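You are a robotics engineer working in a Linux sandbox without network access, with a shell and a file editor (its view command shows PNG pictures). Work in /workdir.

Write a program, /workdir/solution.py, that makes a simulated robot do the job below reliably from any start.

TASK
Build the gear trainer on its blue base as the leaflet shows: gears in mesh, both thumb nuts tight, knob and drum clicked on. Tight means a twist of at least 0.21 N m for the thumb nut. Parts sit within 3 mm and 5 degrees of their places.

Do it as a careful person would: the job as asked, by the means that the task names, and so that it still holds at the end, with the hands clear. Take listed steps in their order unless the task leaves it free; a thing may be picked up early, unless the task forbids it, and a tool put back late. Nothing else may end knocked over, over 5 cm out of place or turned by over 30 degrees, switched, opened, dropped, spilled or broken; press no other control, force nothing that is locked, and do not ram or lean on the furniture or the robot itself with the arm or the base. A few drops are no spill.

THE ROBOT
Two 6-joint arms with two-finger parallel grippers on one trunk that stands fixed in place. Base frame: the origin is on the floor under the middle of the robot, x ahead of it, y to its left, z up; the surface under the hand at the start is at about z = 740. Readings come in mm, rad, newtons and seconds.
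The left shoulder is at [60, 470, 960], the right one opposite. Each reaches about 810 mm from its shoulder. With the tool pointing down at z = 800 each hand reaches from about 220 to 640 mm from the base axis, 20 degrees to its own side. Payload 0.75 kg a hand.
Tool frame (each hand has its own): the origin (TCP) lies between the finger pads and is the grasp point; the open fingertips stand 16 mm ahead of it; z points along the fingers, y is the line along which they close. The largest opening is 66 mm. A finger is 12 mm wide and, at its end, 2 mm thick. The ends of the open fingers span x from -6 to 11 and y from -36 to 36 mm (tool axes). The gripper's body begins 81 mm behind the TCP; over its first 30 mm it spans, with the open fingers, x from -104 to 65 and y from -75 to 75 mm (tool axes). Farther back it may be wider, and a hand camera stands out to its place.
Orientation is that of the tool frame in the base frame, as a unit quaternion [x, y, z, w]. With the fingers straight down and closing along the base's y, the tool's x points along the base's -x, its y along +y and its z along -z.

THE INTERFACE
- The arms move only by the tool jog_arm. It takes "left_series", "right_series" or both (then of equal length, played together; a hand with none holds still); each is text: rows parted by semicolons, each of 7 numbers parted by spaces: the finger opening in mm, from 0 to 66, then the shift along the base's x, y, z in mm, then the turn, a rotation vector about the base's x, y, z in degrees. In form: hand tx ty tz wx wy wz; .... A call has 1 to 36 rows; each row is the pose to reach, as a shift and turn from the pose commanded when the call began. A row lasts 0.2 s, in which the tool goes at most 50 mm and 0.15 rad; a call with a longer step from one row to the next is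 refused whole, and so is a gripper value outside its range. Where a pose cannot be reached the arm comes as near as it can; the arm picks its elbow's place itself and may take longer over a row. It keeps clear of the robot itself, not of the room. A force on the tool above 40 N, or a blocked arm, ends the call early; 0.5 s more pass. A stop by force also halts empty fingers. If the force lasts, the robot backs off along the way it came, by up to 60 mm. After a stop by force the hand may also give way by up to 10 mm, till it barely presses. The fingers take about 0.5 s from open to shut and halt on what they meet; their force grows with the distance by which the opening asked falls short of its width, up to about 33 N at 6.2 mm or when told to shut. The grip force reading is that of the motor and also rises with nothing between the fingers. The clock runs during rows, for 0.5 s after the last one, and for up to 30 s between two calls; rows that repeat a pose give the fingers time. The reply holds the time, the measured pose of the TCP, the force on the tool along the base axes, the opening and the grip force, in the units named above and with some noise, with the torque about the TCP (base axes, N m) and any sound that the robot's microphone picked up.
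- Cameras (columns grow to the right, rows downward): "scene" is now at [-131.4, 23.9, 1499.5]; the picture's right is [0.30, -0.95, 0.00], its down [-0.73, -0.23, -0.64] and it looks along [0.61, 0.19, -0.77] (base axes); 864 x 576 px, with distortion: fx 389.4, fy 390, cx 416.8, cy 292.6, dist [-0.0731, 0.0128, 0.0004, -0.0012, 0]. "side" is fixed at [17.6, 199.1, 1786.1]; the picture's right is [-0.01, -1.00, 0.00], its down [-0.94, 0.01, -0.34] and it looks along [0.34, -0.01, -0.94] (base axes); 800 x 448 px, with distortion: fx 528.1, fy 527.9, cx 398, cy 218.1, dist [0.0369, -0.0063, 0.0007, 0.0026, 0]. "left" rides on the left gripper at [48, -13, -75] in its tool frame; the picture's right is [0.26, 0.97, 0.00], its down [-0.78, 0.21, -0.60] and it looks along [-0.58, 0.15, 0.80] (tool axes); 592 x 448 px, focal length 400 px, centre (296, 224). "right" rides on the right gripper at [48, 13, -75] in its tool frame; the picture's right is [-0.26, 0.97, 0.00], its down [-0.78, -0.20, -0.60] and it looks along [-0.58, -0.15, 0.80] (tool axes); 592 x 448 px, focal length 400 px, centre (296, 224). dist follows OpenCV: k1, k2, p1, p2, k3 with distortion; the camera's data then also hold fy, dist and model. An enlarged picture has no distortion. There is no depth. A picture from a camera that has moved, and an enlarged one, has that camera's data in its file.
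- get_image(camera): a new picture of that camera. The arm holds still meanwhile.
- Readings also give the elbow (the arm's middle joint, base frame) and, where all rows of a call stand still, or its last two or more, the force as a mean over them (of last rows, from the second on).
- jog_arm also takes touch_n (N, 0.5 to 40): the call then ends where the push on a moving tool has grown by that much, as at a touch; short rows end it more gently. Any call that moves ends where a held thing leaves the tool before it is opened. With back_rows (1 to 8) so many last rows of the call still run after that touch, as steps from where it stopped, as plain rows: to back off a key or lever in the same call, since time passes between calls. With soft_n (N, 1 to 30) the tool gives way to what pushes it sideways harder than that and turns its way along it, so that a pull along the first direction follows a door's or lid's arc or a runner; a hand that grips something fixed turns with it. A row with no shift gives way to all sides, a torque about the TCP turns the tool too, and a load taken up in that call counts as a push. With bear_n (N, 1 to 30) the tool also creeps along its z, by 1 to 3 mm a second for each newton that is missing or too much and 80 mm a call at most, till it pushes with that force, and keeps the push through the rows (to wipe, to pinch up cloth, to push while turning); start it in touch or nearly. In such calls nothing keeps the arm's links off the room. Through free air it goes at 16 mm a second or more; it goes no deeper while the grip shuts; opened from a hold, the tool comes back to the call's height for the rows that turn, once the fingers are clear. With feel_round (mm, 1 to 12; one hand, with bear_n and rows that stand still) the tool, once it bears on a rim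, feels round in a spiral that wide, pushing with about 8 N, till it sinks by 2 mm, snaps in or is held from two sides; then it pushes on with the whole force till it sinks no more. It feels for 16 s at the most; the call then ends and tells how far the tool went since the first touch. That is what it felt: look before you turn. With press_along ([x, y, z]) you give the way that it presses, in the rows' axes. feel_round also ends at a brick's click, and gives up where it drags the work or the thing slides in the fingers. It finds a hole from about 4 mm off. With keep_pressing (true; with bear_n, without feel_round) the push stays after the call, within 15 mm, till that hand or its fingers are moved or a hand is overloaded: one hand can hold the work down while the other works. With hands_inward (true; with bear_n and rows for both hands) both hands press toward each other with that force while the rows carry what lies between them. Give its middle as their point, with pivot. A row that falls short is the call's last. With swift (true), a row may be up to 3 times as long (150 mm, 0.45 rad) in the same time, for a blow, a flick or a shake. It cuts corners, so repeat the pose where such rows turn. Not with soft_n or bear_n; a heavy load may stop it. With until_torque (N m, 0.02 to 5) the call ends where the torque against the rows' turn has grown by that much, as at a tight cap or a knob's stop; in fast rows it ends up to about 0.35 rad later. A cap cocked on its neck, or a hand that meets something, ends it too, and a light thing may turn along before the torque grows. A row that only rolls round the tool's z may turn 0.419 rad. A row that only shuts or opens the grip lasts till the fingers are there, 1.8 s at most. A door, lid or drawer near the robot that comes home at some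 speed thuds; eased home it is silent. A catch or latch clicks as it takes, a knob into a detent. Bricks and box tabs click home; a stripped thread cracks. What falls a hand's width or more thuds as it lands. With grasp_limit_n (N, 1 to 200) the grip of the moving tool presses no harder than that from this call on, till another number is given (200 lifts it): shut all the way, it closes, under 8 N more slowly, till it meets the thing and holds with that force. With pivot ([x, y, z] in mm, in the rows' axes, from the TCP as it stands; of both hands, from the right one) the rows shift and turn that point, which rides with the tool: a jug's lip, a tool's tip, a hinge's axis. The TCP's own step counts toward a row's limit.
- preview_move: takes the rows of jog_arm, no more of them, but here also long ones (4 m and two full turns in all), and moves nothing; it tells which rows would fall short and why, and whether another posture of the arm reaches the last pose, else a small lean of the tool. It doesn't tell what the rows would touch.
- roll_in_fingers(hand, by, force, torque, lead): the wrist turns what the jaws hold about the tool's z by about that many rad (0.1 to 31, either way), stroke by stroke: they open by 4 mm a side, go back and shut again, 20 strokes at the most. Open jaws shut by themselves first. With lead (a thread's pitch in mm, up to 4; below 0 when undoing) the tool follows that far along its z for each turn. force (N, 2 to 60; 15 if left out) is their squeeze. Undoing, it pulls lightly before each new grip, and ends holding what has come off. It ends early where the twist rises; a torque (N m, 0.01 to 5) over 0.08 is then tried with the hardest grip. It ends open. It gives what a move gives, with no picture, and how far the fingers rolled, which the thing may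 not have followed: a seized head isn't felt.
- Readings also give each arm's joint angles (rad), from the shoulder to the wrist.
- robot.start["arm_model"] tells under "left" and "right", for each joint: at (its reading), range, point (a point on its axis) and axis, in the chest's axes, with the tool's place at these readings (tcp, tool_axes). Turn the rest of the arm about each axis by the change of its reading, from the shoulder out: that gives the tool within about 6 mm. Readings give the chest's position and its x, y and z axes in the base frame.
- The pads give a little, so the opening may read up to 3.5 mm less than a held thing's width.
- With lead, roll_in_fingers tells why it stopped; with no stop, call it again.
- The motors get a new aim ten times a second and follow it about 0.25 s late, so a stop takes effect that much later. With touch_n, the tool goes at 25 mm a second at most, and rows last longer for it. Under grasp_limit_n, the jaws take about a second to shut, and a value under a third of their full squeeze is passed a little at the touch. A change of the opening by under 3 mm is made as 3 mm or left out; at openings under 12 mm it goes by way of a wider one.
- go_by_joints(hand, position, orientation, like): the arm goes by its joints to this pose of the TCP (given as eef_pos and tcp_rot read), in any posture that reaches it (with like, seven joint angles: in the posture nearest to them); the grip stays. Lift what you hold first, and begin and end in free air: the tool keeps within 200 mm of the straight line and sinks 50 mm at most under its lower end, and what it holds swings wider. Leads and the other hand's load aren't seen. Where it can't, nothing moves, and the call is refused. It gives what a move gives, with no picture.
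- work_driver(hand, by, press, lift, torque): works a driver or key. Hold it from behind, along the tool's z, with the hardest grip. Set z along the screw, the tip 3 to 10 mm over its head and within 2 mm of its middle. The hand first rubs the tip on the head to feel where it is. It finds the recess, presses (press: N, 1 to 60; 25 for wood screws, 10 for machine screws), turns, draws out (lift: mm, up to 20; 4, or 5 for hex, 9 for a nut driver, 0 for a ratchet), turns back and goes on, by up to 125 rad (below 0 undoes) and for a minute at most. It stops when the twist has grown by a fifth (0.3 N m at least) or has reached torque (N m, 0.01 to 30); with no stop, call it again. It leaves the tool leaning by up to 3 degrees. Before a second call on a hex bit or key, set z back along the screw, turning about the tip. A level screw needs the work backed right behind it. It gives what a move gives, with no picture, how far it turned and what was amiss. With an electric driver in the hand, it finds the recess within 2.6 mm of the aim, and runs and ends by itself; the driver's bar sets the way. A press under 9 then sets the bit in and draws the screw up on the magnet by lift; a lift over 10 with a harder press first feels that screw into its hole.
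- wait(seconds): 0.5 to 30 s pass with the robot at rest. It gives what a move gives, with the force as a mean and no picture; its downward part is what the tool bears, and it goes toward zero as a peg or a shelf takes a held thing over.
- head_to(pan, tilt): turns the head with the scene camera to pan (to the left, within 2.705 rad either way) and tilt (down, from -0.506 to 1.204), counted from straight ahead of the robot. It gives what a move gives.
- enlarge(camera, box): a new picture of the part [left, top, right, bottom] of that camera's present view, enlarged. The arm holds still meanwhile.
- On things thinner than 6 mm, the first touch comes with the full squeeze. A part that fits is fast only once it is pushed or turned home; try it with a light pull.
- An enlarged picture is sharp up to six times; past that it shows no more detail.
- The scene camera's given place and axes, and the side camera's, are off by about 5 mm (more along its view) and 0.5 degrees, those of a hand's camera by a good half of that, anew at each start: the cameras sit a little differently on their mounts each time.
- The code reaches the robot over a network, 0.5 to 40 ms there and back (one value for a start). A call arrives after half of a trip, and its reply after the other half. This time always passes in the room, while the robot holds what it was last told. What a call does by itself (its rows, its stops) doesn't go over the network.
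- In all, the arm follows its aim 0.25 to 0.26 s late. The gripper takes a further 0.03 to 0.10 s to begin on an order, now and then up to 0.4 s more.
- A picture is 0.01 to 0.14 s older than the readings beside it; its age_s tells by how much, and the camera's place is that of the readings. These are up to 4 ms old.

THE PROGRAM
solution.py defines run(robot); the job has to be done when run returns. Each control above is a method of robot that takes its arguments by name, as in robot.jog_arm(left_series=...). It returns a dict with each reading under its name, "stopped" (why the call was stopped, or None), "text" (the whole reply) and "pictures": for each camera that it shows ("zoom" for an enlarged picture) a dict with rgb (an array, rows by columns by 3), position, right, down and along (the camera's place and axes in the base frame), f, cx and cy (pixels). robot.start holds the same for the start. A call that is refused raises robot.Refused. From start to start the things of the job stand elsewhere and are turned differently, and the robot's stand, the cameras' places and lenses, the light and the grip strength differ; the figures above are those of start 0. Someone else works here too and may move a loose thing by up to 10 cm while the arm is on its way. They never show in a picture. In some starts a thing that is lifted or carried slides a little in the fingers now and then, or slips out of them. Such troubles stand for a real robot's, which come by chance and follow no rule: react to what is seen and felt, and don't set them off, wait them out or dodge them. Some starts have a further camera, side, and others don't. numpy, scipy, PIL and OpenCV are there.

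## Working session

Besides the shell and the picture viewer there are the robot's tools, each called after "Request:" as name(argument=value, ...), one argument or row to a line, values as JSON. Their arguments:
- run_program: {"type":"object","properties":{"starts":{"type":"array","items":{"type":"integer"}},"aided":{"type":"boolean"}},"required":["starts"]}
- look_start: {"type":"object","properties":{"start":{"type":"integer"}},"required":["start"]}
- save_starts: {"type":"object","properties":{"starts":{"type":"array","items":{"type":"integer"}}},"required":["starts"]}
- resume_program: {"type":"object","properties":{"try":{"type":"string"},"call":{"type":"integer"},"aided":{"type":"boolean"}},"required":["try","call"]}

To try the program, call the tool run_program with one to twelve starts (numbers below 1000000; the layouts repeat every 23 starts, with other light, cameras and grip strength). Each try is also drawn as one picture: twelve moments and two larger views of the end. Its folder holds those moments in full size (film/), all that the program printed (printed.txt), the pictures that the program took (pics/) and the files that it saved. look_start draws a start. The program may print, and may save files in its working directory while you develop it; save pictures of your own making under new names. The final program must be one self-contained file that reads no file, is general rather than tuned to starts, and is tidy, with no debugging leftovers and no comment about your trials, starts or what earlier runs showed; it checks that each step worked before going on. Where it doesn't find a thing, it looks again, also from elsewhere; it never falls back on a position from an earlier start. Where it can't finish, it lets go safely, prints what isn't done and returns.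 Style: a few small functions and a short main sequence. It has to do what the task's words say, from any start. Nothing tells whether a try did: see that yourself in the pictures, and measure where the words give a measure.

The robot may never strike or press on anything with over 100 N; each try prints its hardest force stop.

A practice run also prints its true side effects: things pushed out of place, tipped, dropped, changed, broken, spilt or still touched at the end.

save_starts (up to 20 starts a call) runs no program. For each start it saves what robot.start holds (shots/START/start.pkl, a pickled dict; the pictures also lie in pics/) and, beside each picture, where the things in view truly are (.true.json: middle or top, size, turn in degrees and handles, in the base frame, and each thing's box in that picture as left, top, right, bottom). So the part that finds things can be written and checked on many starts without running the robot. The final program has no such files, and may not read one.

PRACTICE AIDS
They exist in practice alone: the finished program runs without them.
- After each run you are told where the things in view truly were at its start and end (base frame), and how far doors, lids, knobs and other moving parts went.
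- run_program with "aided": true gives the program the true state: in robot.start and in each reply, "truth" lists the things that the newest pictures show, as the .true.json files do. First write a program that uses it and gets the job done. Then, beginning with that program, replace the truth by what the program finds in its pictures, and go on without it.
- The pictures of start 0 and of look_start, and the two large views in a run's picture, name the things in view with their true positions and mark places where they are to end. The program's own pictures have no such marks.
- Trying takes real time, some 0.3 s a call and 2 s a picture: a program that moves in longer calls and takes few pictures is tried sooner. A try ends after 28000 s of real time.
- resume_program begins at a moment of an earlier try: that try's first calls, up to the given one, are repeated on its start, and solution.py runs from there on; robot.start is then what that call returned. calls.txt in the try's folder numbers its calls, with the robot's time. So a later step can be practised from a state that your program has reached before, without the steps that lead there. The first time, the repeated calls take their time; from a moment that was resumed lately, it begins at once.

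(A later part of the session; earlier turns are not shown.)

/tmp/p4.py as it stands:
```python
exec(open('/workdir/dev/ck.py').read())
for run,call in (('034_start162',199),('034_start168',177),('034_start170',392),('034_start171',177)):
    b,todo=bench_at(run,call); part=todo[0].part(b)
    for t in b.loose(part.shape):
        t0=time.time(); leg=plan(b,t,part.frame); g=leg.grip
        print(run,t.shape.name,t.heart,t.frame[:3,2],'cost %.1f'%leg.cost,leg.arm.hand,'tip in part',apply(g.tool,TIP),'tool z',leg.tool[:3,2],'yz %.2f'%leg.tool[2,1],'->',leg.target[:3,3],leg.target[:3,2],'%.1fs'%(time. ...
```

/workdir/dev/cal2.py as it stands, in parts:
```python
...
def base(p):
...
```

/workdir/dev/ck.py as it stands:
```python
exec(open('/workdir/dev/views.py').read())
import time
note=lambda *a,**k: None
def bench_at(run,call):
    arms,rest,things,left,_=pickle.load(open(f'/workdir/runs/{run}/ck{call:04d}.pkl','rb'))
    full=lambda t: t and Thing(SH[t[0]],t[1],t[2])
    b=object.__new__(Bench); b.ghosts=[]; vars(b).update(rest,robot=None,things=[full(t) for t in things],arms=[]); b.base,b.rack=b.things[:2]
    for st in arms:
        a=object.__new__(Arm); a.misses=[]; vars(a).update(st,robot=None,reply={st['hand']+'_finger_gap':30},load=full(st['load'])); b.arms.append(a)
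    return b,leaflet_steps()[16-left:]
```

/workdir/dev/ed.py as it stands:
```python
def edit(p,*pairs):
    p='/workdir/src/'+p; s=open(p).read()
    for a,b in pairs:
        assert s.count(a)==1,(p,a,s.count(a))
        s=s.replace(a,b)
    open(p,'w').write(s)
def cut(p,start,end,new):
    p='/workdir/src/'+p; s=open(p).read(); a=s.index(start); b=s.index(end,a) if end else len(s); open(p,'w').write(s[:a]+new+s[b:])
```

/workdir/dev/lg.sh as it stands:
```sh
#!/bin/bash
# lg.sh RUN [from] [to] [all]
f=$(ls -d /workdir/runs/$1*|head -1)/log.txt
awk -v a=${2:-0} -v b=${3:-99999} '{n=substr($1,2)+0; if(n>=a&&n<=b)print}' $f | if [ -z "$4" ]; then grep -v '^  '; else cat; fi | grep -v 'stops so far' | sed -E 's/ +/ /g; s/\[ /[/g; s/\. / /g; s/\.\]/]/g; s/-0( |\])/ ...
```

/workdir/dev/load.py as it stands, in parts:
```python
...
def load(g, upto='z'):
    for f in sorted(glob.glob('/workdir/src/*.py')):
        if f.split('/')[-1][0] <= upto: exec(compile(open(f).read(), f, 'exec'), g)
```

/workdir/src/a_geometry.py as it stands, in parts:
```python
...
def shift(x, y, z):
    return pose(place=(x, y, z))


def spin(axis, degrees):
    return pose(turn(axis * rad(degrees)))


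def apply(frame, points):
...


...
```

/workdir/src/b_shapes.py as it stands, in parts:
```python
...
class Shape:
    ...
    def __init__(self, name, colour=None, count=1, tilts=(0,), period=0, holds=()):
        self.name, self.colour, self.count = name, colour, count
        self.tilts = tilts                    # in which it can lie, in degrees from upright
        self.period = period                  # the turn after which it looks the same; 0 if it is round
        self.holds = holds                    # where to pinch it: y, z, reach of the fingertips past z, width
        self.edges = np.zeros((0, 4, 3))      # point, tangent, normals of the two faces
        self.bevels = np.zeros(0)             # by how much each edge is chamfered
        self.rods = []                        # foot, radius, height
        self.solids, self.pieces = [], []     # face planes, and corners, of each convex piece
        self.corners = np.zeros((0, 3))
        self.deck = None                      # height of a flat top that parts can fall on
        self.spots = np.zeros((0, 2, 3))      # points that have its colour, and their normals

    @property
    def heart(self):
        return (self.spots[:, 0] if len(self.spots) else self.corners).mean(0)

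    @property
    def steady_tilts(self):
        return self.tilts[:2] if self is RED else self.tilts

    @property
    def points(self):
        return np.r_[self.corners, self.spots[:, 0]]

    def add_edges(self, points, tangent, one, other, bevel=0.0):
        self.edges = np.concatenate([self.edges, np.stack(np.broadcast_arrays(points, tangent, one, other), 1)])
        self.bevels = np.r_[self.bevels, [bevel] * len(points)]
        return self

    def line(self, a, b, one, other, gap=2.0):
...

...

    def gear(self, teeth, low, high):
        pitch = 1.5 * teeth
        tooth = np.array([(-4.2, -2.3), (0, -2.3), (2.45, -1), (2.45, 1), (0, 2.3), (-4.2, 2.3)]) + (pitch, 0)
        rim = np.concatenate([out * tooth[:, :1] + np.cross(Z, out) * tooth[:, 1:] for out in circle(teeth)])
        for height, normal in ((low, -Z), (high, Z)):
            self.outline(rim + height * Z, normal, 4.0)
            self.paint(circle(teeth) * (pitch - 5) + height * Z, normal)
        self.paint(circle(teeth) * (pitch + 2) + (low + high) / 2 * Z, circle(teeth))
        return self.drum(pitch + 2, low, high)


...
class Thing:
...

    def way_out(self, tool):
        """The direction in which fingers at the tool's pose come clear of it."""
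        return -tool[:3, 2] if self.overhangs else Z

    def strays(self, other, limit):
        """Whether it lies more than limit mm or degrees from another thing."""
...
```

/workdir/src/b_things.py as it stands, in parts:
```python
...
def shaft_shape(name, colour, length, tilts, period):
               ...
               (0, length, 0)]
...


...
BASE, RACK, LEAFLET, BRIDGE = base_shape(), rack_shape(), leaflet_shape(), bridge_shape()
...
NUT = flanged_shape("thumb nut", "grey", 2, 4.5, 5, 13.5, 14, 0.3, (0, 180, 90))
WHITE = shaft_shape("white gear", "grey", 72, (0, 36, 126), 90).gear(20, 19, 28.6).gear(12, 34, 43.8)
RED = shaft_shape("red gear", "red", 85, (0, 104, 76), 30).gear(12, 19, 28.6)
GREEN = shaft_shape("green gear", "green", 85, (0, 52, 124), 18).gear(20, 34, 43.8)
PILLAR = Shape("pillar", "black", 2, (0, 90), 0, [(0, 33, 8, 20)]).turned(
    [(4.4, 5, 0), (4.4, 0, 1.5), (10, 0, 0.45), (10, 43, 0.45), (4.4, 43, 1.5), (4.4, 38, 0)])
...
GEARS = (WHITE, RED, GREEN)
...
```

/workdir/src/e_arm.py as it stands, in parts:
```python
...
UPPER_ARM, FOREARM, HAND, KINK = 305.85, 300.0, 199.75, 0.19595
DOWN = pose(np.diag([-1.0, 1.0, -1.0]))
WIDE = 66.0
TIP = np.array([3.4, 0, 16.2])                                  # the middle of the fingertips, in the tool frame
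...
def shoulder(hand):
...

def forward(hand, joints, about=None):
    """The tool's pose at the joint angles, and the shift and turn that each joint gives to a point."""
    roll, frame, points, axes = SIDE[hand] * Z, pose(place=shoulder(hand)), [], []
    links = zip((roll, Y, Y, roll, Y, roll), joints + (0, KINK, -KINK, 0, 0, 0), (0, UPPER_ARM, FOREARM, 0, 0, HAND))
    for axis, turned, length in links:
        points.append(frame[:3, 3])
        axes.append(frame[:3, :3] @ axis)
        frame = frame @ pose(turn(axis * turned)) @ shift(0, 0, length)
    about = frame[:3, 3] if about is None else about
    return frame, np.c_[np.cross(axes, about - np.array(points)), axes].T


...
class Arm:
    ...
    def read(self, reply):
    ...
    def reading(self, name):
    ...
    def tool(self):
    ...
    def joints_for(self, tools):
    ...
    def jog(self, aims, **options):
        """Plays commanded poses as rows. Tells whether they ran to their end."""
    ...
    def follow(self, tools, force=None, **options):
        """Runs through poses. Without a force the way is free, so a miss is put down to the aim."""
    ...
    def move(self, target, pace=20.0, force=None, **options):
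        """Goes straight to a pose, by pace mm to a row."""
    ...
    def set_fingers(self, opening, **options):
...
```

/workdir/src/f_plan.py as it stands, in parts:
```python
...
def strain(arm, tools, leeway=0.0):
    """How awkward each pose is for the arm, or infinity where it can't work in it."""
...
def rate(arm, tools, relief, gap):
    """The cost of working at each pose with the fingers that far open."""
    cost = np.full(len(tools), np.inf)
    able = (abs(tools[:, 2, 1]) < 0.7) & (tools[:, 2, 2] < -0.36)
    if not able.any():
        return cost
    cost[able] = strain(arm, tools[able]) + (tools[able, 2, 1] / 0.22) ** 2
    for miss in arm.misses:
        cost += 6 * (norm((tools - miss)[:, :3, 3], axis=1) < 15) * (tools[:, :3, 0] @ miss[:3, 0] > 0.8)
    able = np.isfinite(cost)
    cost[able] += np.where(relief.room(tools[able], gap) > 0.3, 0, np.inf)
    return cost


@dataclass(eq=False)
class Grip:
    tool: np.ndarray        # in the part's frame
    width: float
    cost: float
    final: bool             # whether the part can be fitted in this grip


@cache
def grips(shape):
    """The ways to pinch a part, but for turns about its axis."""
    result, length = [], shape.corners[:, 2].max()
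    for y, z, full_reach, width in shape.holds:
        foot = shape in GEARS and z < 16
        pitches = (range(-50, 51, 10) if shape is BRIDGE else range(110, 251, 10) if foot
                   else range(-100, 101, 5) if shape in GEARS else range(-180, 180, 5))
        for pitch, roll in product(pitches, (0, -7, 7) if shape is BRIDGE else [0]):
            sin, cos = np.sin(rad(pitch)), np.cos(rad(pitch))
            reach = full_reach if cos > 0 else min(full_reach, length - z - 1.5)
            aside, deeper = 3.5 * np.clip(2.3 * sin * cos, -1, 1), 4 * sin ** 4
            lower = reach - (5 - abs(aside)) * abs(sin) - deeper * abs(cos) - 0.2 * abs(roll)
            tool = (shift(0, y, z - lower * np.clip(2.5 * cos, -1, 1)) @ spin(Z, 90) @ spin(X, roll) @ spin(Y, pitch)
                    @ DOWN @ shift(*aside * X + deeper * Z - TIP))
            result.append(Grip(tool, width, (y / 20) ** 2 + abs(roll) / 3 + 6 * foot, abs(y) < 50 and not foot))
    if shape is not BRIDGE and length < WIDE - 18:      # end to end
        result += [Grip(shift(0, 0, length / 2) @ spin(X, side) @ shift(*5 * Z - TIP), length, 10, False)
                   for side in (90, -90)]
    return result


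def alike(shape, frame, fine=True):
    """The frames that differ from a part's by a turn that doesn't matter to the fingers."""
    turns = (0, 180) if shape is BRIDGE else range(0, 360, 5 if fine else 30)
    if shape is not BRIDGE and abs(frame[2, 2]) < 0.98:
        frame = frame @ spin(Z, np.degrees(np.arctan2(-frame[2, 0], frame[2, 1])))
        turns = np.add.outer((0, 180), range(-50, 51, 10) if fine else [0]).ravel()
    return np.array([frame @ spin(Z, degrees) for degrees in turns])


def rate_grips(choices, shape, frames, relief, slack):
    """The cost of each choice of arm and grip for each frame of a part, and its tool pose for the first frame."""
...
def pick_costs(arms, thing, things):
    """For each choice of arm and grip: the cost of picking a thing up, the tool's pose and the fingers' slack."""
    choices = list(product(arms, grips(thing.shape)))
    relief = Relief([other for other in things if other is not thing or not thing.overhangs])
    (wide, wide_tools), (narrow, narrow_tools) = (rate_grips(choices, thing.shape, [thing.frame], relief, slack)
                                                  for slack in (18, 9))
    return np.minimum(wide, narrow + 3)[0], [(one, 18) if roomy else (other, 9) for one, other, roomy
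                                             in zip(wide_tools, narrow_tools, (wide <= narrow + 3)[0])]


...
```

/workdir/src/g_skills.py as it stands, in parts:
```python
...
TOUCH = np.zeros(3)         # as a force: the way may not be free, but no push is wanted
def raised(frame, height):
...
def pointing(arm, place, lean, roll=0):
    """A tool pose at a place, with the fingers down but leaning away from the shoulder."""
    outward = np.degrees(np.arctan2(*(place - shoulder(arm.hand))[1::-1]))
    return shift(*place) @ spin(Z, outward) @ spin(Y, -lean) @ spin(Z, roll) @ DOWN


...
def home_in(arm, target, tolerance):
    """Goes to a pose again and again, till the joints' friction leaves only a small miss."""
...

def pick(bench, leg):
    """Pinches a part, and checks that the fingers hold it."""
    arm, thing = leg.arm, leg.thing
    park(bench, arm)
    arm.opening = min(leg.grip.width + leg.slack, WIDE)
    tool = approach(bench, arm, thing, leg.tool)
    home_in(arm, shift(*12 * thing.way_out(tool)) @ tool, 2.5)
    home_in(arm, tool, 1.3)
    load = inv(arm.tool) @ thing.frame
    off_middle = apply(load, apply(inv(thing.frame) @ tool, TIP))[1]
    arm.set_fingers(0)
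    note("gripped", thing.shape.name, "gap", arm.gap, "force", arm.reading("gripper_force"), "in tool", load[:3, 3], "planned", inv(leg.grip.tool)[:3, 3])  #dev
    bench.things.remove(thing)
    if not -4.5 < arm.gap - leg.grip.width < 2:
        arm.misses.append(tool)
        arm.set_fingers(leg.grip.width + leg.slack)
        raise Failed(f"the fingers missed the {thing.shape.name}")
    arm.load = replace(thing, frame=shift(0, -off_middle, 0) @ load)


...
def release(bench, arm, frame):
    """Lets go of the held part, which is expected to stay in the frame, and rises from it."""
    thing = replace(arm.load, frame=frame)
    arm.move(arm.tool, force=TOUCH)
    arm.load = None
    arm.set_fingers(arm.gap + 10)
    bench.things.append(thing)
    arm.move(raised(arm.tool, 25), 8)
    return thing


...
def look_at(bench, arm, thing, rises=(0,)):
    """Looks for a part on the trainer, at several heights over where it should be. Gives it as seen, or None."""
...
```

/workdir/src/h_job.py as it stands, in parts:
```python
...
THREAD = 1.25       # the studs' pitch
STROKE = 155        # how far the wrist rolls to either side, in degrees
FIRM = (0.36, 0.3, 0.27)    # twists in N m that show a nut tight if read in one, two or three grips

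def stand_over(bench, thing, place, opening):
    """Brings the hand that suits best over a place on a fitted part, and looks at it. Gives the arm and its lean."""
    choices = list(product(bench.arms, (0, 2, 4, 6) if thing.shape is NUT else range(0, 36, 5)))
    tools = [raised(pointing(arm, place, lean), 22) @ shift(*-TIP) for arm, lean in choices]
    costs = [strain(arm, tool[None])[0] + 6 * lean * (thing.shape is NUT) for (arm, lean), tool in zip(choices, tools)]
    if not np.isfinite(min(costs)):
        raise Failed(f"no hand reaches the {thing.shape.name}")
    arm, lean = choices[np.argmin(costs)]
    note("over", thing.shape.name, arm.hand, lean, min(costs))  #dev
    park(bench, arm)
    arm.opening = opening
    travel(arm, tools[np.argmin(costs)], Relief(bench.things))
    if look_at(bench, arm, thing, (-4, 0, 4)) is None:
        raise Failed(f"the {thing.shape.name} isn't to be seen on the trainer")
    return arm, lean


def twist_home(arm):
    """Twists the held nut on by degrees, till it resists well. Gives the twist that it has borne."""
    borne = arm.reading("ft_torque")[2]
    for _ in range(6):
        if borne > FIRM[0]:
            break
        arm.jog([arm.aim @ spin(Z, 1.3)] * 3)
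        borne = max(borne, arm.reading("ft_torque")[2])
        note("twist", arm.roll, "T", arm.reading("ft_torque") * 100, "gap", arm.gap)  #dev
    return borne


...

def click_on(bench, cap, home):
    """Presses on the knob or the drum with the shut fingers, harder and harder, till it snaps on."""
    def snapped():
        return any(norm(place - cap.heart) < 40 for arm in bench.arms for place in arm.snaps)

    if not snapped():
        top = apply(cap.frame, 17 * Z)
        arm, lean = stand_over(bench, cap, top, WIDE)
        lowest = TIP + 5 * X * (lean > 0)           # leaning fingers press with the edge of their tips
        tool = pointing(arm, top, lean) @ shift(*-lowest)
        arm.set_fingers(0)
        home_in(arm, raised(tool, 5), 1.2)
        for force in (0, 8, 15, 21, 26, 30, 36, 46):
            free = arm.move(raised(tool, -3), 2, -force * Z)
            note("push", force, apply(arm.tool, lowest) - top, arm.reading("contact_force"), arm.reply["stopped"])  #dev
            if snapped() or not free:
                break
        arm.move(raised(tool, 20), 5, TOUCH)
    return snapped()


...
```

```bash
cd /workdir; python - <<'EOF'
import pickle
s=pickle.load(open('shots/0/start.pkl','rb')); m=s['arm_model']['left']
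print([j['range'] for j in m['joints']] if isinstance(m,dict) and 'joints' in m else {k:(v if k!='x' else 0) for k,v in list(m.items())[:1]})
EOF
cat > /tmp/e5.py <<'EOF'
exec(open('/workdir/dev/ed.py').read())
edit('b_shapes.py',
("        self.edges = np.zeros((0, 4, 3))","        self.flats = []                       # where to pinch it along its axis: the fingertips' y, z and width\n        self.edges = np.zeros((0, 4, 3))"),
("""    def gear(self, teeth, low, high):
        pitch = 1.5 * teeth
""","""    def pinched_flat(self, y, low, high):
        self.flats.append((y, (low + high) / 2, high - low))
        return self

    def gear(self, teeth, low, high):
        pitch = 1.5 * teeth
"""),
('''    @property
    def overhangs(self):
        """Whether it is a gear that lies so that its wheel leans over the end by which it is pinched."""
        return self.shape in GEARS and self.tilt > 110

    def way_out(self, tool):
        """The direction in which fingers at the tool's pose come clear of it."""
        return -tool[:3, 2] if self.overhangs else Z
''','''    def way_out(self, tool):
        """The direction in which fingers at the tool's pose come clear of it: up, unless they are under a wheel."""
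        under = self.shape in GEARS and (self.tilt > 110 or abs(tool[:3, 1] @ self.frame[:3, 2]) > 0.9)
        return -tool[:3, 2] if under else Z
'''))
edit('b_things.py',
("""WHITE = shaft_shape("white gear", "grey", 72, (0, 36, 126), 90).gear(20, 19, 28.6).gear(12, 34, 43.8)
RED = shaft_shape("red gear", "red", 85, (0, 104, 76), 30).gear(12, 19, 28.6)
GREEN = shaft_shape("green gear", "green", 85, (0, 52, 124), 18).gear(20, 34, 43.8)
""","""WHITE = shaft_shape("white gear", "grey", 72, (0, 36, 126), 90).gear(20, 19, 28.6, 23.5).gear(12, 34, 43.8)
RED = shaft_shape("red gear", "red", 85, (0, 104, 76), 30).gear(12, 19, 28.6, 13)
GREEN = shaft_shape("green gear", "green", 85, (0, 52, 124), 18).gear(20, 34, 43.8, 19)
"""))
edit('b_shapes.py',("""    def pinched_flat(self, y, low, high):
        self.flats.append((y, (low + high) / 2, high - low))
        return self

    def gear(self, teeth, low, high):
        pitch = 1.5 * teeth
""",'''    def gear(self, teeth, low, high, free=None):
        """A toothed wheel. The fingers can pinch its faces from the rim down to the radius free."""
        self.rims += [(free, (low + high) / 2, high - low)] if free else []
        pitch = 1.5 * teeth
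'''),("        self.flats = []                       # where to pinch it along its axis: the fingertips' y, z and width\n",
"        self.rims = []                        # where to pinch a wheel by its faces: radius, z, width\n"))
edit('f_plan.py',("""    if shape is not BRIDGE and length < WIDE - 18:      # end to end
        result += [Grip(shift(0, 0, length / 2) @ spin(X, side) @ shift(*5 * Z - TIP), length, 10, False)
                   for side in (90, -90)]
    return result
""","""    end_to_end = [] if shape is BRIDGE or shape in GEARS else [(-5, length / 2, length)]
    return result + [Grip(shift(0, 0, z) @ spin(X, side) @ shift(*-radius * Z - TIP), width, 10, False)
                     for (radius, z, width), side in product(shape.rims + end_to_end, (90, -90))]
"""),
("abs(tools[:, 2, 1]) < 0.7)","abs(tools[:, 2, 1]) < 0.85)"),
("if other is not thing or not thing.overhangs])","if other is not thing or thing.shape not in GEARS])"))
edit('g_skills.py',("""        arm.set_fingers(leg.grip.width + leg.slack)
""","""        let_go(arm, thing, leg.grip.width + leg.slack)
"""),
("""def pick(bench, leg):""","""def let_go(arm, thing, opening):
    arm.load = None
    arm.set_fingers(opening)
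    arm.move(shift(*25 * thing.way_out(arm.tool)) @ arm.tool, 8)


def pick(bench, leg):"""),
("""    arm.load = None
    arm.set_fingers(arm.gap + 10)
    bench.things.append(thing)
    arm.move(raised(arm.tool, 25), 8)
""","""    bench.things.append(thing)
    let_go(arm, thing, arm.gap + 10)
"""))
EOF
python /tmp/e5.py; grep -n overhangs src/*.py; sed -i "s/(('034_start162',199),/(('040_start41',104),('034_start162',199),/" /tmp/p4.py; python /tmp/p4.py
```

```text
{'at': [0.22777, -0.03334, 0.0, 1.71077, -0.0007, 1.47917, 0.22567]}
040_start41 white gear [703.74  87.7  767.16] [0.59 0.02 0.81] cost 61.8 left tip in part [ 0.  23.5 23.8] tool z [ 0.8  -0.15 -0.58] yz 0.81 -> [397.76  49.23 743.53] [ 0.   -0.59  0.81] 1.1s
034_start162 green gear [630.9   69.2  771.12] [ 0.49 -0.69 -0.53] cost 48.9 left tip in part [-0.   -3.14  9.5 ] tool z [ 0.27 -0.38 -0.88] yz 0.00 -> [381.04 103.92 792.51] [-0.83  0.   -0.56] 1.8s
034_start168 red gear [596.73 -60.85 760.26] [-0.91  0.32 -0.26] cost 30.8 right tip in part [ 0.    3.94 42.5 ] tool z [ 0.21  0.45 -0.87] yz -0.48 -> [ 377.13 -189.92  766.39] [ 0.    0.97 -0.24] 2.0s
034_start170 pillar [664.54  41.29 749.73] [-0.51 -0.86 -0.01] cost inf left tip in part [ 0.  0. 41.] tool z [-0.51 -0.86 -0.01] yz 0.77 -> [495.49 -96.3  758.  ] [-0. -0.  1.] 0.3s
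034_start171 white gear [714.77  97.25 770.25] [ 0.64  0.57 -0.51] cost inf left tip in part [ 0.    3.94 61.94] tool z [-0.15  0.88  0.46] yz 0.66 -> [ 453.54 -234.77  750.  ] [ 0. -0.  1.] 0.3s
```

```bash
cd /workdir; cat > /tmp/e6.py <<'EOF'
exec(open('/workdir/dev/ed.py').read())
edit('f_plan.py',("range(-50, 51, 10) if fine else [0]","range(-70, 71, 10) if fine else [0]"))
cut('e_arm.py','    @property\n    def roll(self):','    @property\n    def held','')
edit('e_arm.py',("def forward(hand",'''def outward(hand, place):
    """The frame at a place whose x points level away from the shoulder."""
    return shift(*place) @ spin(Z, np.degrees(np.arctan2(*(place - shoulder(hand))[1::-1])))


def forward(hand'''))
edit('g_skills.py',("""    outward = np.degrees(np.arctan2(*(place - shoulder(arm.hand))[1::-1]))
    return shift(*place) @ spin(Z, outward) @ spin(Y, -lean) @ spin(Z, roll) @ DOWN
""","""    return outward(arm.hand, place) @ spin(Y, -lean) @ spin(Z, roll) @ DOWN
"""))
edit('h_job.py',("STROKE = 155        # how far the wrist rolls to either side, in degrees\n",""),
("(0, 2, 4, 6) if thing.shape is NUT else range(0, 36, 5)","range(0, 31, 2) if thing.shape is NUT else range(0, 36, 5)"),
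("    costs = [strain(arm, tool[None])[0] + 6 * lean * (thing.shape is NUT) for (arm, lean), tool in zip(choices, tools)]\n",
"    costs = [strain(arm, tool[None])[0] + (lean + 5 * min(lean, 8)) * (thing.shape is NUT)\n             for (arm, lean), tool in zip(choices, tools)]\n"))
cut('h_job.py','def twist_home(arm):','def click_on','''@dataclass
class Winder:
    """A hand's way round a nut. Rolls are in degrees, clockwise as seen from above."""
    arm: Arm
    lean: float             # away from the shoulder, as the reach demands
    home: np.ndarray

    def slant(self, roll):
        """The lean, split into a slight tilt of the line between the fingers and a pitch about that line."""
        tilt = min(self.lean, 6) * np.sin(rad(roll))
        return tilt, (self.lean - tilt * np.sin(rad(roll))) / np.cos(rad(roll))

    def at(self, roll, rise):
        tilt, pitch = self.slant(roll)
        place = apply(self.home, (4.5 + rise + 4 * abs(np.sin(rad(pitch)))) * Z)
        return (outward(self.arm.hand, place) @ spin(Z, -roll) @ spin(X, tilt) @ spin(Y, -pitch)
                @ DOWN @ shift(*-TIP))

    @property
    def stroke(self):
        """How far it can roll to either side."""
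        return next((roll - 5 for roll in range(35, 160, 5) if abs(self.slant(roll)[1]) > 32), 155)

    @property
    def roll(self):
        x, y, _ = (inv(outward(self.arm.hand, self.home[:3, 3])) @ self.arm.tool)[:3, 1]
        return np.degrees(np.arctan2(x, y))

    @property
    def twist(self):
        """The twist about the tool's axis, in which only the last joint's friction shows."""
        return -self.arm.reading("ft_torque") @ self.arm.tool[:3, 2]


def twist_home(winder):
    """Twists the held nut on by degrees, till it resists well. Gives the twist that it has borne."""
    arm, borne = winder.arm, winder.twist
    for _ in range(6):
        if borne > FIRM[0]:
            break
        arm.jog([arm.aim @ spin(Z, 1.3)] * 3)
        borne = max(borne, winder.twist)
        note("twist", winder.roll, "T", arm.reading("ft_torque") * 100, "axis", winder.twist * 100, "F", arm.reading("contact_force"), "gap", arm.gap)  #dev
    return borne


def screw_on(winder, nut):
    """Turns the held nut till the stroke is at its end or the nut resists. Gives the twist that it has borne."""
    arm, home = winder.arm, winder.home
    seated = (nut.frame - home)[2, 3] < 0.4
    while arm.gap > 24:
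        if seated and (borne := twist_home(winder)) > 0.13:
            return borne
        start, height = winder.roll, (nut.frame - home)[2, 3]
        if start > winder.stroke - 8:
            break
        turns = np.cumsum(np.minimum(0.3 * np.arange(1, 22) ** 1.7, 7.5 if height > 2 else 4.5))
        free = arm.follow([winder.at(start + turned, height - 1.5 - THREAD * turned / 360)
                           for turned in np.unique(np.minimum(turns, winder.stroke - start))], TOUCH, until_torque=0.15)
        nut.frame = raised(home, max(height - THREAD * (winder.roll - start) / 360, 0))
        note("stroke", start, "to", winder.roll, "height", height, "felt", apply(inv(home) @ arm.tool, TIP) - 4.5 * Z, "T", arm.reading("ft_torque") * 100, "axis", winder.twist * 100, "F", arm.reading("contact_force"), "gap", arm.gap, "free", free)  #dev
        seated = not free or winder.twist > 0.17 or (nut.frame - home)[2, 3] < 0.1
    return 0.0


def tighten(bench, nut, home):
    """Turns a nut down its stud, stroke by stroke. Tells whether it ends on the bridge and tight."""
    arm, lean = stand_over(bench, nut, apply(nut.frame, 4.5 * Z), 42)
    winder, twists, tight, held = Winder(arm, lean, home), [], False, True
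    while held and not tight and len(twists) < 8 + 1100 / winder.stroke:
        height = (nut.frame - home)[2, 3]
        share = (-0.32, 0, -0.58, 0.26)[len(twists) % 4] if any(twists) or height < 0.3 else -1     # mid rolls grip best
        rolls = np.linspace(winder.roll, share * winder.stroke, int(abs(winder.roll - share * winder.stroke)) // 8 + 3)
        arm.follow([winder.at(roll, height + 5) for roll in rolls])
        home_in(arm, winder.at(rolls[-1], height), 1.6)
        arm.set_fingers(0)
        twists.append(screw_on(winder, nut))
        tight, held = any(sum(twist > least for twist in twists) > k for k, least in enumerate(FIRM)), arm.gap > 24
        arm.set_fingers(42)
    arm.move(raised(arm.tool, 20), 8)
    seen = look_at(bench, arm, nut, (-3, 0, 3))
    note("FAST", tight, np.array(twists) * 100, "counted", (nut.frame - home)[2, 3], "seen", seen and (seen.frame - home)[:3, 3])  #dev
    return tight and seen is not None and min(seen.frame[2, 3], nut.frame[2, 3]) < home[2, 3] + 2.5


''')
EOF
python /tmp/e6.py; python /tmp/p4.py | cut -c1-150; cat > /tmp/p6.py <<'EOF'
exec(open('/workdir/dev/ck.py').read())
b,todo=bench_at('040_start41',104); arm=b.arms[1]; home=b.base.frame@shift(0,104,71)
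for lean in (16,18,20,22):
    w=Winder(arm,lean,home); print(lean,'stand',strain(arm,(raised(pointing(arm,apply(home,12*Z),lean),22)@shift(*-TIP))[None]),'stroke',w.stroke,[ (r,round(float(arm.joints_for(w.at(r,12))[2]-KINK),2),round(float(arm.joints_for(w.at(r,0))[1]),2)) for r in (-w.stroke,0,w.stroke)])
print([Winder(arm,l,home).stroke for l in range(0,31,2)])
EOF
python /tmp/p6.py; bash dev/res.sh 040_start41 104
```

```text
040_start41 white gear [703.74  87.7  767.16] [0.59 0.02 0.81] cost 61.8 left tip in part [ 0.  23.5 23.8] tool z [ 0.8  -0.15 -0.58] yz 0.81 -> [397.
034_start162 green gear [630.9   69.2  771.12] [ 0.49 -0.69 -0.53] cost 48.9 left tip in part [-0.   -3.14  9.5 ] tool z [ 0.27 -0.38 -0.88] yz 0.00 -
034_start168 red gear [596.73 -60.85 760.26] [-0.91  0.32 -0.26] cost 30.8 right tip in part [ 0.    3.94 42.5 ] tool z [ 0.21  0.45 -0.87] yz -0.48 -
034_start170 pillar [664.54  41.29 749.73] [-0.51 -0.86 -0.01] cost inf left tip in part [ 0.  0. 41.] tool z [-0.51 -0.86 -0.01] yz 0.94 -> [495.49 -
034_start171 white gear [714.77  97.25 770.25] [ 0.64  0.57 -0.51] cost 73.9 left tip in part [0.   3.69 7.67] tool z [ 0.66 -0.42 -0.63] yz -0.74 -> 
16 stand [inf] stroke 70 [(-70, 0.1, 1.25), (0, 0.1, 1.2), (70, 0.1, 1.25)]
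18 stand [24.85] stroke 65 [(-65, 0.1, 1.23), (0, 0.32, 1.1), (65, 0.14, 1.21)]
20 stand [7.29] stroke 60 [(-60, 0.34, 1.13), (0, 0.45, 1.04), (60, 0.35, 1.12)]
22 stand [2.03] stroke 55 [(-55, 0.46, 1.06), (0, 0.54, 1.0), (55, 0.47, 1.06)]
[155, 155, 155, 155, 85, 80, 75, 70, 70, 65, 60, 55, 50, 40, 35, 30]
/workdir/runs/040_start41/ck0104.pkl
2003 lines
```

Request:
resume_program(
  try="040_start41",
  call=104,
)

```text
start 41: the program ran to its end; ended at 1632 s after 642 calls; force stops 0; side effects: none; picture: runs/041_start41/film.png
truly, at the start (base frame, mm): brass bush middle [441.0, 46.0, 748.0], turned 123.0 degrees; brass bush middle [474.0, 145.0, 748.0], turned 176.0 degrees; brass bush middle [374.0, 147.0, 748.0], turned 155.0 degrees; brass bush middle [328.0, -132.0, 748.0], turned 52.0 degrees; brass bush middle [445.0, 232.0, 748.0], turned -14.0 degrees; brass bush middle [338.0, -238.0, 748.0], turned -168.0 degrees; red gear shaft middle [620.0, -48.0, 782.0], turned 70.0 degrees; white gear shaft middle [706.0, 98.0, 772.0], turned 140.0 degrees; green gear shaft middle [529.0, 244.0, 782.0], turned -177.0 degrees; bearing bridge middle [424.0, -138.0, 745.0], turned 92.0 degrees; spacer pillar middle [545.0, -351.0, 762.0], turned 3.0 degrees; spacer pillar middle [594.0, -427.0, 762.0], turned -130.0 degrees; thumb nut middle [615.0, -302.0, 747.0], turned 88.0 degrees; thumb nut middle [386.0, -442.0, 747.0], turned -111.0 degrees; hand knob middle [345.0, -334.0, 748.0], turned -135.0 degrees; output drum middle [472.0, -368.0, 748.0], turned 116.0 degrees
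truly, at the end (base frame, mm): brass bush middle [547.0, -188.0, 757.0], turned 88.0 degrees; brass bush middle [547.0, -92.0, 811.0], turned 140.0 degrees; brass bush middle [547.0, -140.0, 811.0], turned 95.0 degrees; brass bush middle [547.0, -140.0, 757.0], turned 47.0 degrees; brass bush middle [547.0, -188.0, 811.0], turned -65.0 degrees; brass bush middle [547.0, -92.0, 757.0], turned -109.0 degrees; red gear shaft middle [547.0, -92.0, 792.0], turned 97.0 degrees; white gear shaft middle [547.0, -140.0, 786.0], turned 175.0 degrees; green gear shaft middle [547.0, -188.0, 792.0], turned -123.0 degrees; bearing bridge middle [547.0, -140.0, 806.0], turned -90.0 degrees; spacer pillar middle [547.0, -36.0, 780.0], turned -104.0 degrees; spacer pillar middle [547.0, -244.0, 780.0], turned -110.0 degrees; thumb nut middle [547.0, -244.0, 818.0], turned 101.0 degrees; thumb nut middle [547.0, -36.0, 820.0], turned -58.0 degrees; hand knob middle [547.0, -92.0, 831.0], turned -50.0 degrees; output drum middle [547.0, -188.0, 831.0], turned 131.0 degrees
Trying again: the green gear isn't where it was
Trying again: the thumb nut isn't fast
```

```bash
cd /workdir; bash dev/lg.sh 041_start41 0 45 | grep -E "LEG|gripped|load|TROUBLE|DONE" | cut -c1-150; bash dev/lg.sh 041_start41 | grep -E "over thumb|stroke|twist|FAST|TROUBLE|TEXT" | sed -n 1,62p | cut -c1-165
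```

```text
c0 t0 LEG white gear 0 [703.7 87.7 767.2] tilt 35.83 left 61.76 [397.8 49.2 743.5] lean -54.79 slack 18
c12 t249 gripped white gear gap 9.50 force 33.00 in tool [4.5 -23.8 40 ] planned [3.4 -23.8 39.7]
c16 t263 load left white gear first 0.48 score 0.52 off (tool) [0.3 -0.4 -2 0.2 23.6 0.2] [ov004 n16]
c18 t266 load left white gear first 0.64 score 0.64 off (tool) [0 0 0 0 0 -0.1] [ov006 n18]
c20 t268 load left white gear first 0.62 score 0.62 off (tool) [0 0 0 0 0 0] [ov008 n20]
c25 t276 LEG white gear 0 [397.8 31.9 767.4] tilt 36.00 right 1.25 last lean 21.00 slack 18
c36 t308 gripped white gear gap 11.10 force 32.90 in tool [18.3 -0.8 67.8] planned [19.3 0 68.1]
c39 t314 load right white gear first 0.48 score 0.48 off (tool) [0.1 0 0 0 0 0.1] [ov012 n39]
c41 t317 load right white gear first 0.50 score 0.50 off (tool) [0 0 0 0 0 -0.2] [ov014 n41]
c101 t438 TROUBLE the green gear isn't where it was
c363 t968 over thumb nut right 22 64.09
c370 t988 stroke -54.61 to 54.25 height 7.50 felt [-1.1 0.8 7.5] T [14 -1 18] axis 8.15 F [-14.8 -17.5 1.3] gap 26.20 free True
c375 t1002 stroke -54.79 to 54.02 height 7.12 felt [0 0.5 8.6] T [0 2 19] axis 16.25 F [-7.1 -8.3 2.4] gap 27.00 free True
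c380 t1018 stroke -54.78 to 53.73 height 6.74 felt [0.7 0.3 10.7] T [2 0 17] axis 13.37 F [-14 -15.6 3 ] gap 26.40 free True
c385 t1032 stroke -54.99 to 53.79 height 6.37 felt [0.4 0.3 8.5] T [6 2 19] axis 13.07 F [-14.1 -16.7 3.1] gap 27.00 free True
c392 t1047 stroke -54.97 to 53.71 height 5.99 felt [1.4 0 9.6] T [7 0 19] axis 12.36 F [-5.8 -7.2 3.2] gap 26.50 free True
c399 t1067 stroke -54.83 to 53.74 height 5.61 felt [-0.7 0.8 6.4] T [-5 8 16] axis 16.68 F [-15.1 -17.4 3.5] gap 26.50 free True
c404 t1085 stroke -55.00 to 53.66 height 5.24 felt [0 0.7 5.7] T [-11 2 22] axis 24.56 F [-14.2 -16.9 2.5] gap 26.50 free True
c405 t1086 twist 54.00 T [-25 -11 23] axis 32.07 F [-13.2 -15.2 2.5] gap 26.50
c406 t1087 twist 55.52 T [-12 4 22] axis 25.21 F [-14.2 -17 1.4] gap 26.70
c407 t1088 twist 56.72 T [-52 38 -9] axis 22.04 F [2 4.2 4.2] gap 26.70
c408 t1089 twist 58.05 T [-58 39 -11] axis 23.54 F [3.7 6.3 3.5] gap 26.70
c409 t1090 twist 59.05 T [-57 42 -8] axis 25.60 F [0.4 -0.7 3 ] gap 26.70
c410 t1092 twist 60.47 T [-56 43 -10] axis 23.49 F [4 5.4 3.9] gap 26.90
c417 t1106 stroke 14.49 to 54.58 height 4.86 felt [0.8 0.4 5.5] T [22 -11 18] axis 3.19 F [-14.6 -16.2 1.3] gap 27.00 free True
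c422 t1119 stroke -17.55 to 53.92 height 4.72 felt [1.2 0.4 5.4] T [-1 5 21] axis 18.60 F [-13.7 -16.5 1.7] gap 26.70 free True
c423 t1120 twist 54.37 T [-22 -13 24] axis 31.18 F [-12 -15.1 1.7] gap 26.70
c424 t1122 twist 55.91 T [-54 42 -11] axis 21.50 F [4.8 7 3.5] gap 26.90
c425 t1123 twist 57.09 T [-9 4 23] axis 24.49 F [-11.2 -13.6 1.1] gap 26.90
c426 t1124 twist 57.99 T [-28 -5 21] axis 32.25 F [-11.4 -13.2 2.2] gap 26.90
c427 t1125 twist 59.06 T [-56 11 4] axis 33.58 F [-6.3 -6.5 3.2] gap 26.90
c428 t1126 twist 60.48 T [-56 43 -10] axis 23.67 F [3.8 5.8 3.2] gap 26.90
c431 t1130 FAST True [0 0 0 0 0 0 32.1 0 33.6] counted 4.47 seen [0 0 5.2]
c431 t1130 TROUBLE the thumb nut isn't fast
c431 t1130 over thumb nut right 22 64.07
c440 t1151 stroke -54.99 to 53.91 height 4.47 felt [-0.7 0.7 3.8] T [-5 9 16] axis 16.72 F [-2.4 -3.1 3.8] gap 26.40 free True
c445 t1167 stroke -54.79 to 53.53 height 4.09 felt [0.1 0.3 6.2] T [3 -5 15] axis 10.92 F [-13.7 -17.6 4.3] gap 27.00 free True
c450 t1182 stroke -55.06 to 53.68 height 3.72 felt [0.7 0.1 6.8] T [5 5 15] axis 10.31 F [-0.7 -1.5 3.7] gap 26.40 free True
c455 t1198 stroke -55.12 to 53.75 height 3.34 felt [0.4 0.4 5.5] T [4 -5 19] axis 13.75 F [-11.7 -14.5 1.2] gap 27.00 free True
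c460 t1214 stroke -54.95 to 53.58 height 2.96 felt [0.3 0 5 ] T [2 8 18] axis 14.57 F [-3 -3.6 1.7] gap 26.40 free True
c465 t1228 stroke -55.01 to 53.38 height 2.58 felt [0.3 0.2 5.4] T [-2 -2 20] axis 17.92 F [-12.4 -15 3.3] gap 26.90 free True
c466 t1229 twist 54.78 T [-49 36 -8] axis 21.00 F [-0.8 0 5.6] gap 26.90
c467 t1230 twist 55.61 T [-20 8 12] axis 21.16 F [-3.9 -3.1 5.8] gap 26.90
c468 t1232 twist 56.96 T [-14 -1 22] axis 25.98 F [-5.2 -5.5 4.5] gap 26.90
c469 t1233 twist 57.80 T [-27 17 6] axis 20.28 F [-3.9 -5.8 5.2] gap 26.90
c470 t1234 twist 59.24 T [-57 38 -9] axis 24.55 F [1 2.3 6 ] gap 27.00
c471 t1235 twist 60.06 T [-30 23 2] axis 18.78 F [-3.5 -3.3 4.7] gap 27.00
c476 t1250 stroke -31.92 to 53.67 height 2.21 felt [0.9 0.3 4.4] T [-9 6 16] axis 18.66 F [-12.5 -15.2 3 ] gap 26.40 free True
c477 t1252 twist 54.07 T [-59 25 -4] axis 29.10 F [-1.1 -0.8 4.6] gap 26.40
c478 t1253 twist 55.24 T [-35 -8 25] axis 39.10 F [-15.2 -17.2 3 ] gap 26.40
c481 t1255 FAST True [0 0 0 0 0 26 39.1] counted 1.91 seen [-0.1 0 2.8]
c498 t1283 over thumb nut right 0 0.05
c505 t1305 stroke -155.02 to -26.04 height 7.50 felt [0.2 -0.4 6.2] T [-12 -6 3] axis 3.05 F [-11.3 -5.2 3.6] gap 26.40 free True
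c506 t1310 stroke -26.04 to 103.05 height 7.05 felt [0.3 -0.1 5.6] T [-17 53 5] axis 5.40 F [16.4 8 -2.3] gap 26.40 free True
c507 t1314 stroke 103.05 to 154.19 height 6.60 felt [0.2 -0.2 5.6] T [16 -23 0] axis -0.11 F [5.8 2.8 -6.8] gap 26.40 free True
c513 t1335 stroke -155.36 to -26.04 height 6.43 felt [0.4 -0.1 6.3] T [-29 24 5] axis 5.07 F [-0.7 -1.1 5.7] gap 26.90 free True
c514 t1340 stroke -26.04 to 103.47 height 5.98 felt [0.5 -0.2 5.4] T [10 -6 2] axis 1.92 F [10.9 5.6 -4.8] gap 26.90 free True
c515 t1343 stroke 103.47 to 154.60 height 5.53 felt [0.4 -0.4 5.2] T [-36 19 9] axis 9.20 F [17.9 7.2 -3.1] gap 26.90 free True
c522 t1365 stroke -155.26 to -25.93 height 5.35 felt [0.6 -0.1 5.4] T [-29 23 5] axis 5.01 F [-7.7 -3.7 3.4] gap 26.70 free True
c523 t1370 stroke -25.93 to 103.48 height 4.90 felt [0.3 -0.3 4.6] T [14 -18 3] axis 3.01 F [5 2.6 0.1] gap 26.50 free True
c524 t1374 stroke 103.48 to 154.34 height 4.45 felt [0 -0.3 4.4] T [-28 4 10] axis 10.20 F [12.3 5.2 -0.1] gap 26.50 free True
c530 t1397 stroke -155.15 to -26.31 height 4.28 felt [0.9 0.6 3.2] T [-30 19 10] axis 10.18 F [-3 0 1.5] gap 26.20 free True
c531 t1402 stroke -26.31 to 102.88 height 3.83 felt [0.6 -0.9 2.6] T [2 -2 3] axis 2.97 F [14.3 7.2 -3.9] gap 26.20 free True
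c532 t1406 stroke 102.88 to 154.33 height 3.38 felt [-0.2 -1 2.4] T [-22 -27 10] axis 10.00 F [11.8 5.2 -3.3] gap 26.20 free True
c538 t1423 TEXT stopped in row 9 (right hand): the torque grew by the amount asked
c538 t1423 stroke -155.28 to -121.31 height 3.20 felt [-0.5 0.3 1.8] T [-18 43 -6] axis -5.92 F [8.1 3.5 1.4] gap 26.70 free False
c539 t1424 twist -120.81 T [3 -34 7] axis 6.97 F [-7.8 -4.6 -2.1] gap 26.70
c540 t1425 twist -119.72 T [1 -28 8] axis 7.97 F [-9 -3.7 -2.7] gap 26.70
c541 t1426 twist -118.41 T [2 -29 10] axis 9.94 F [-8.8 -3.9 -2.5] gap 26.70
c542 t1428 twist -117.07 T [3 -27 7] axis 7.01 F [-6 -1.9 -4.1] gap 26.70
c543 t1429 twist -115.84 T [-2 -25 11] axis 11.03 F [-6.9 -2.7 -3.4] gap 26.70
```

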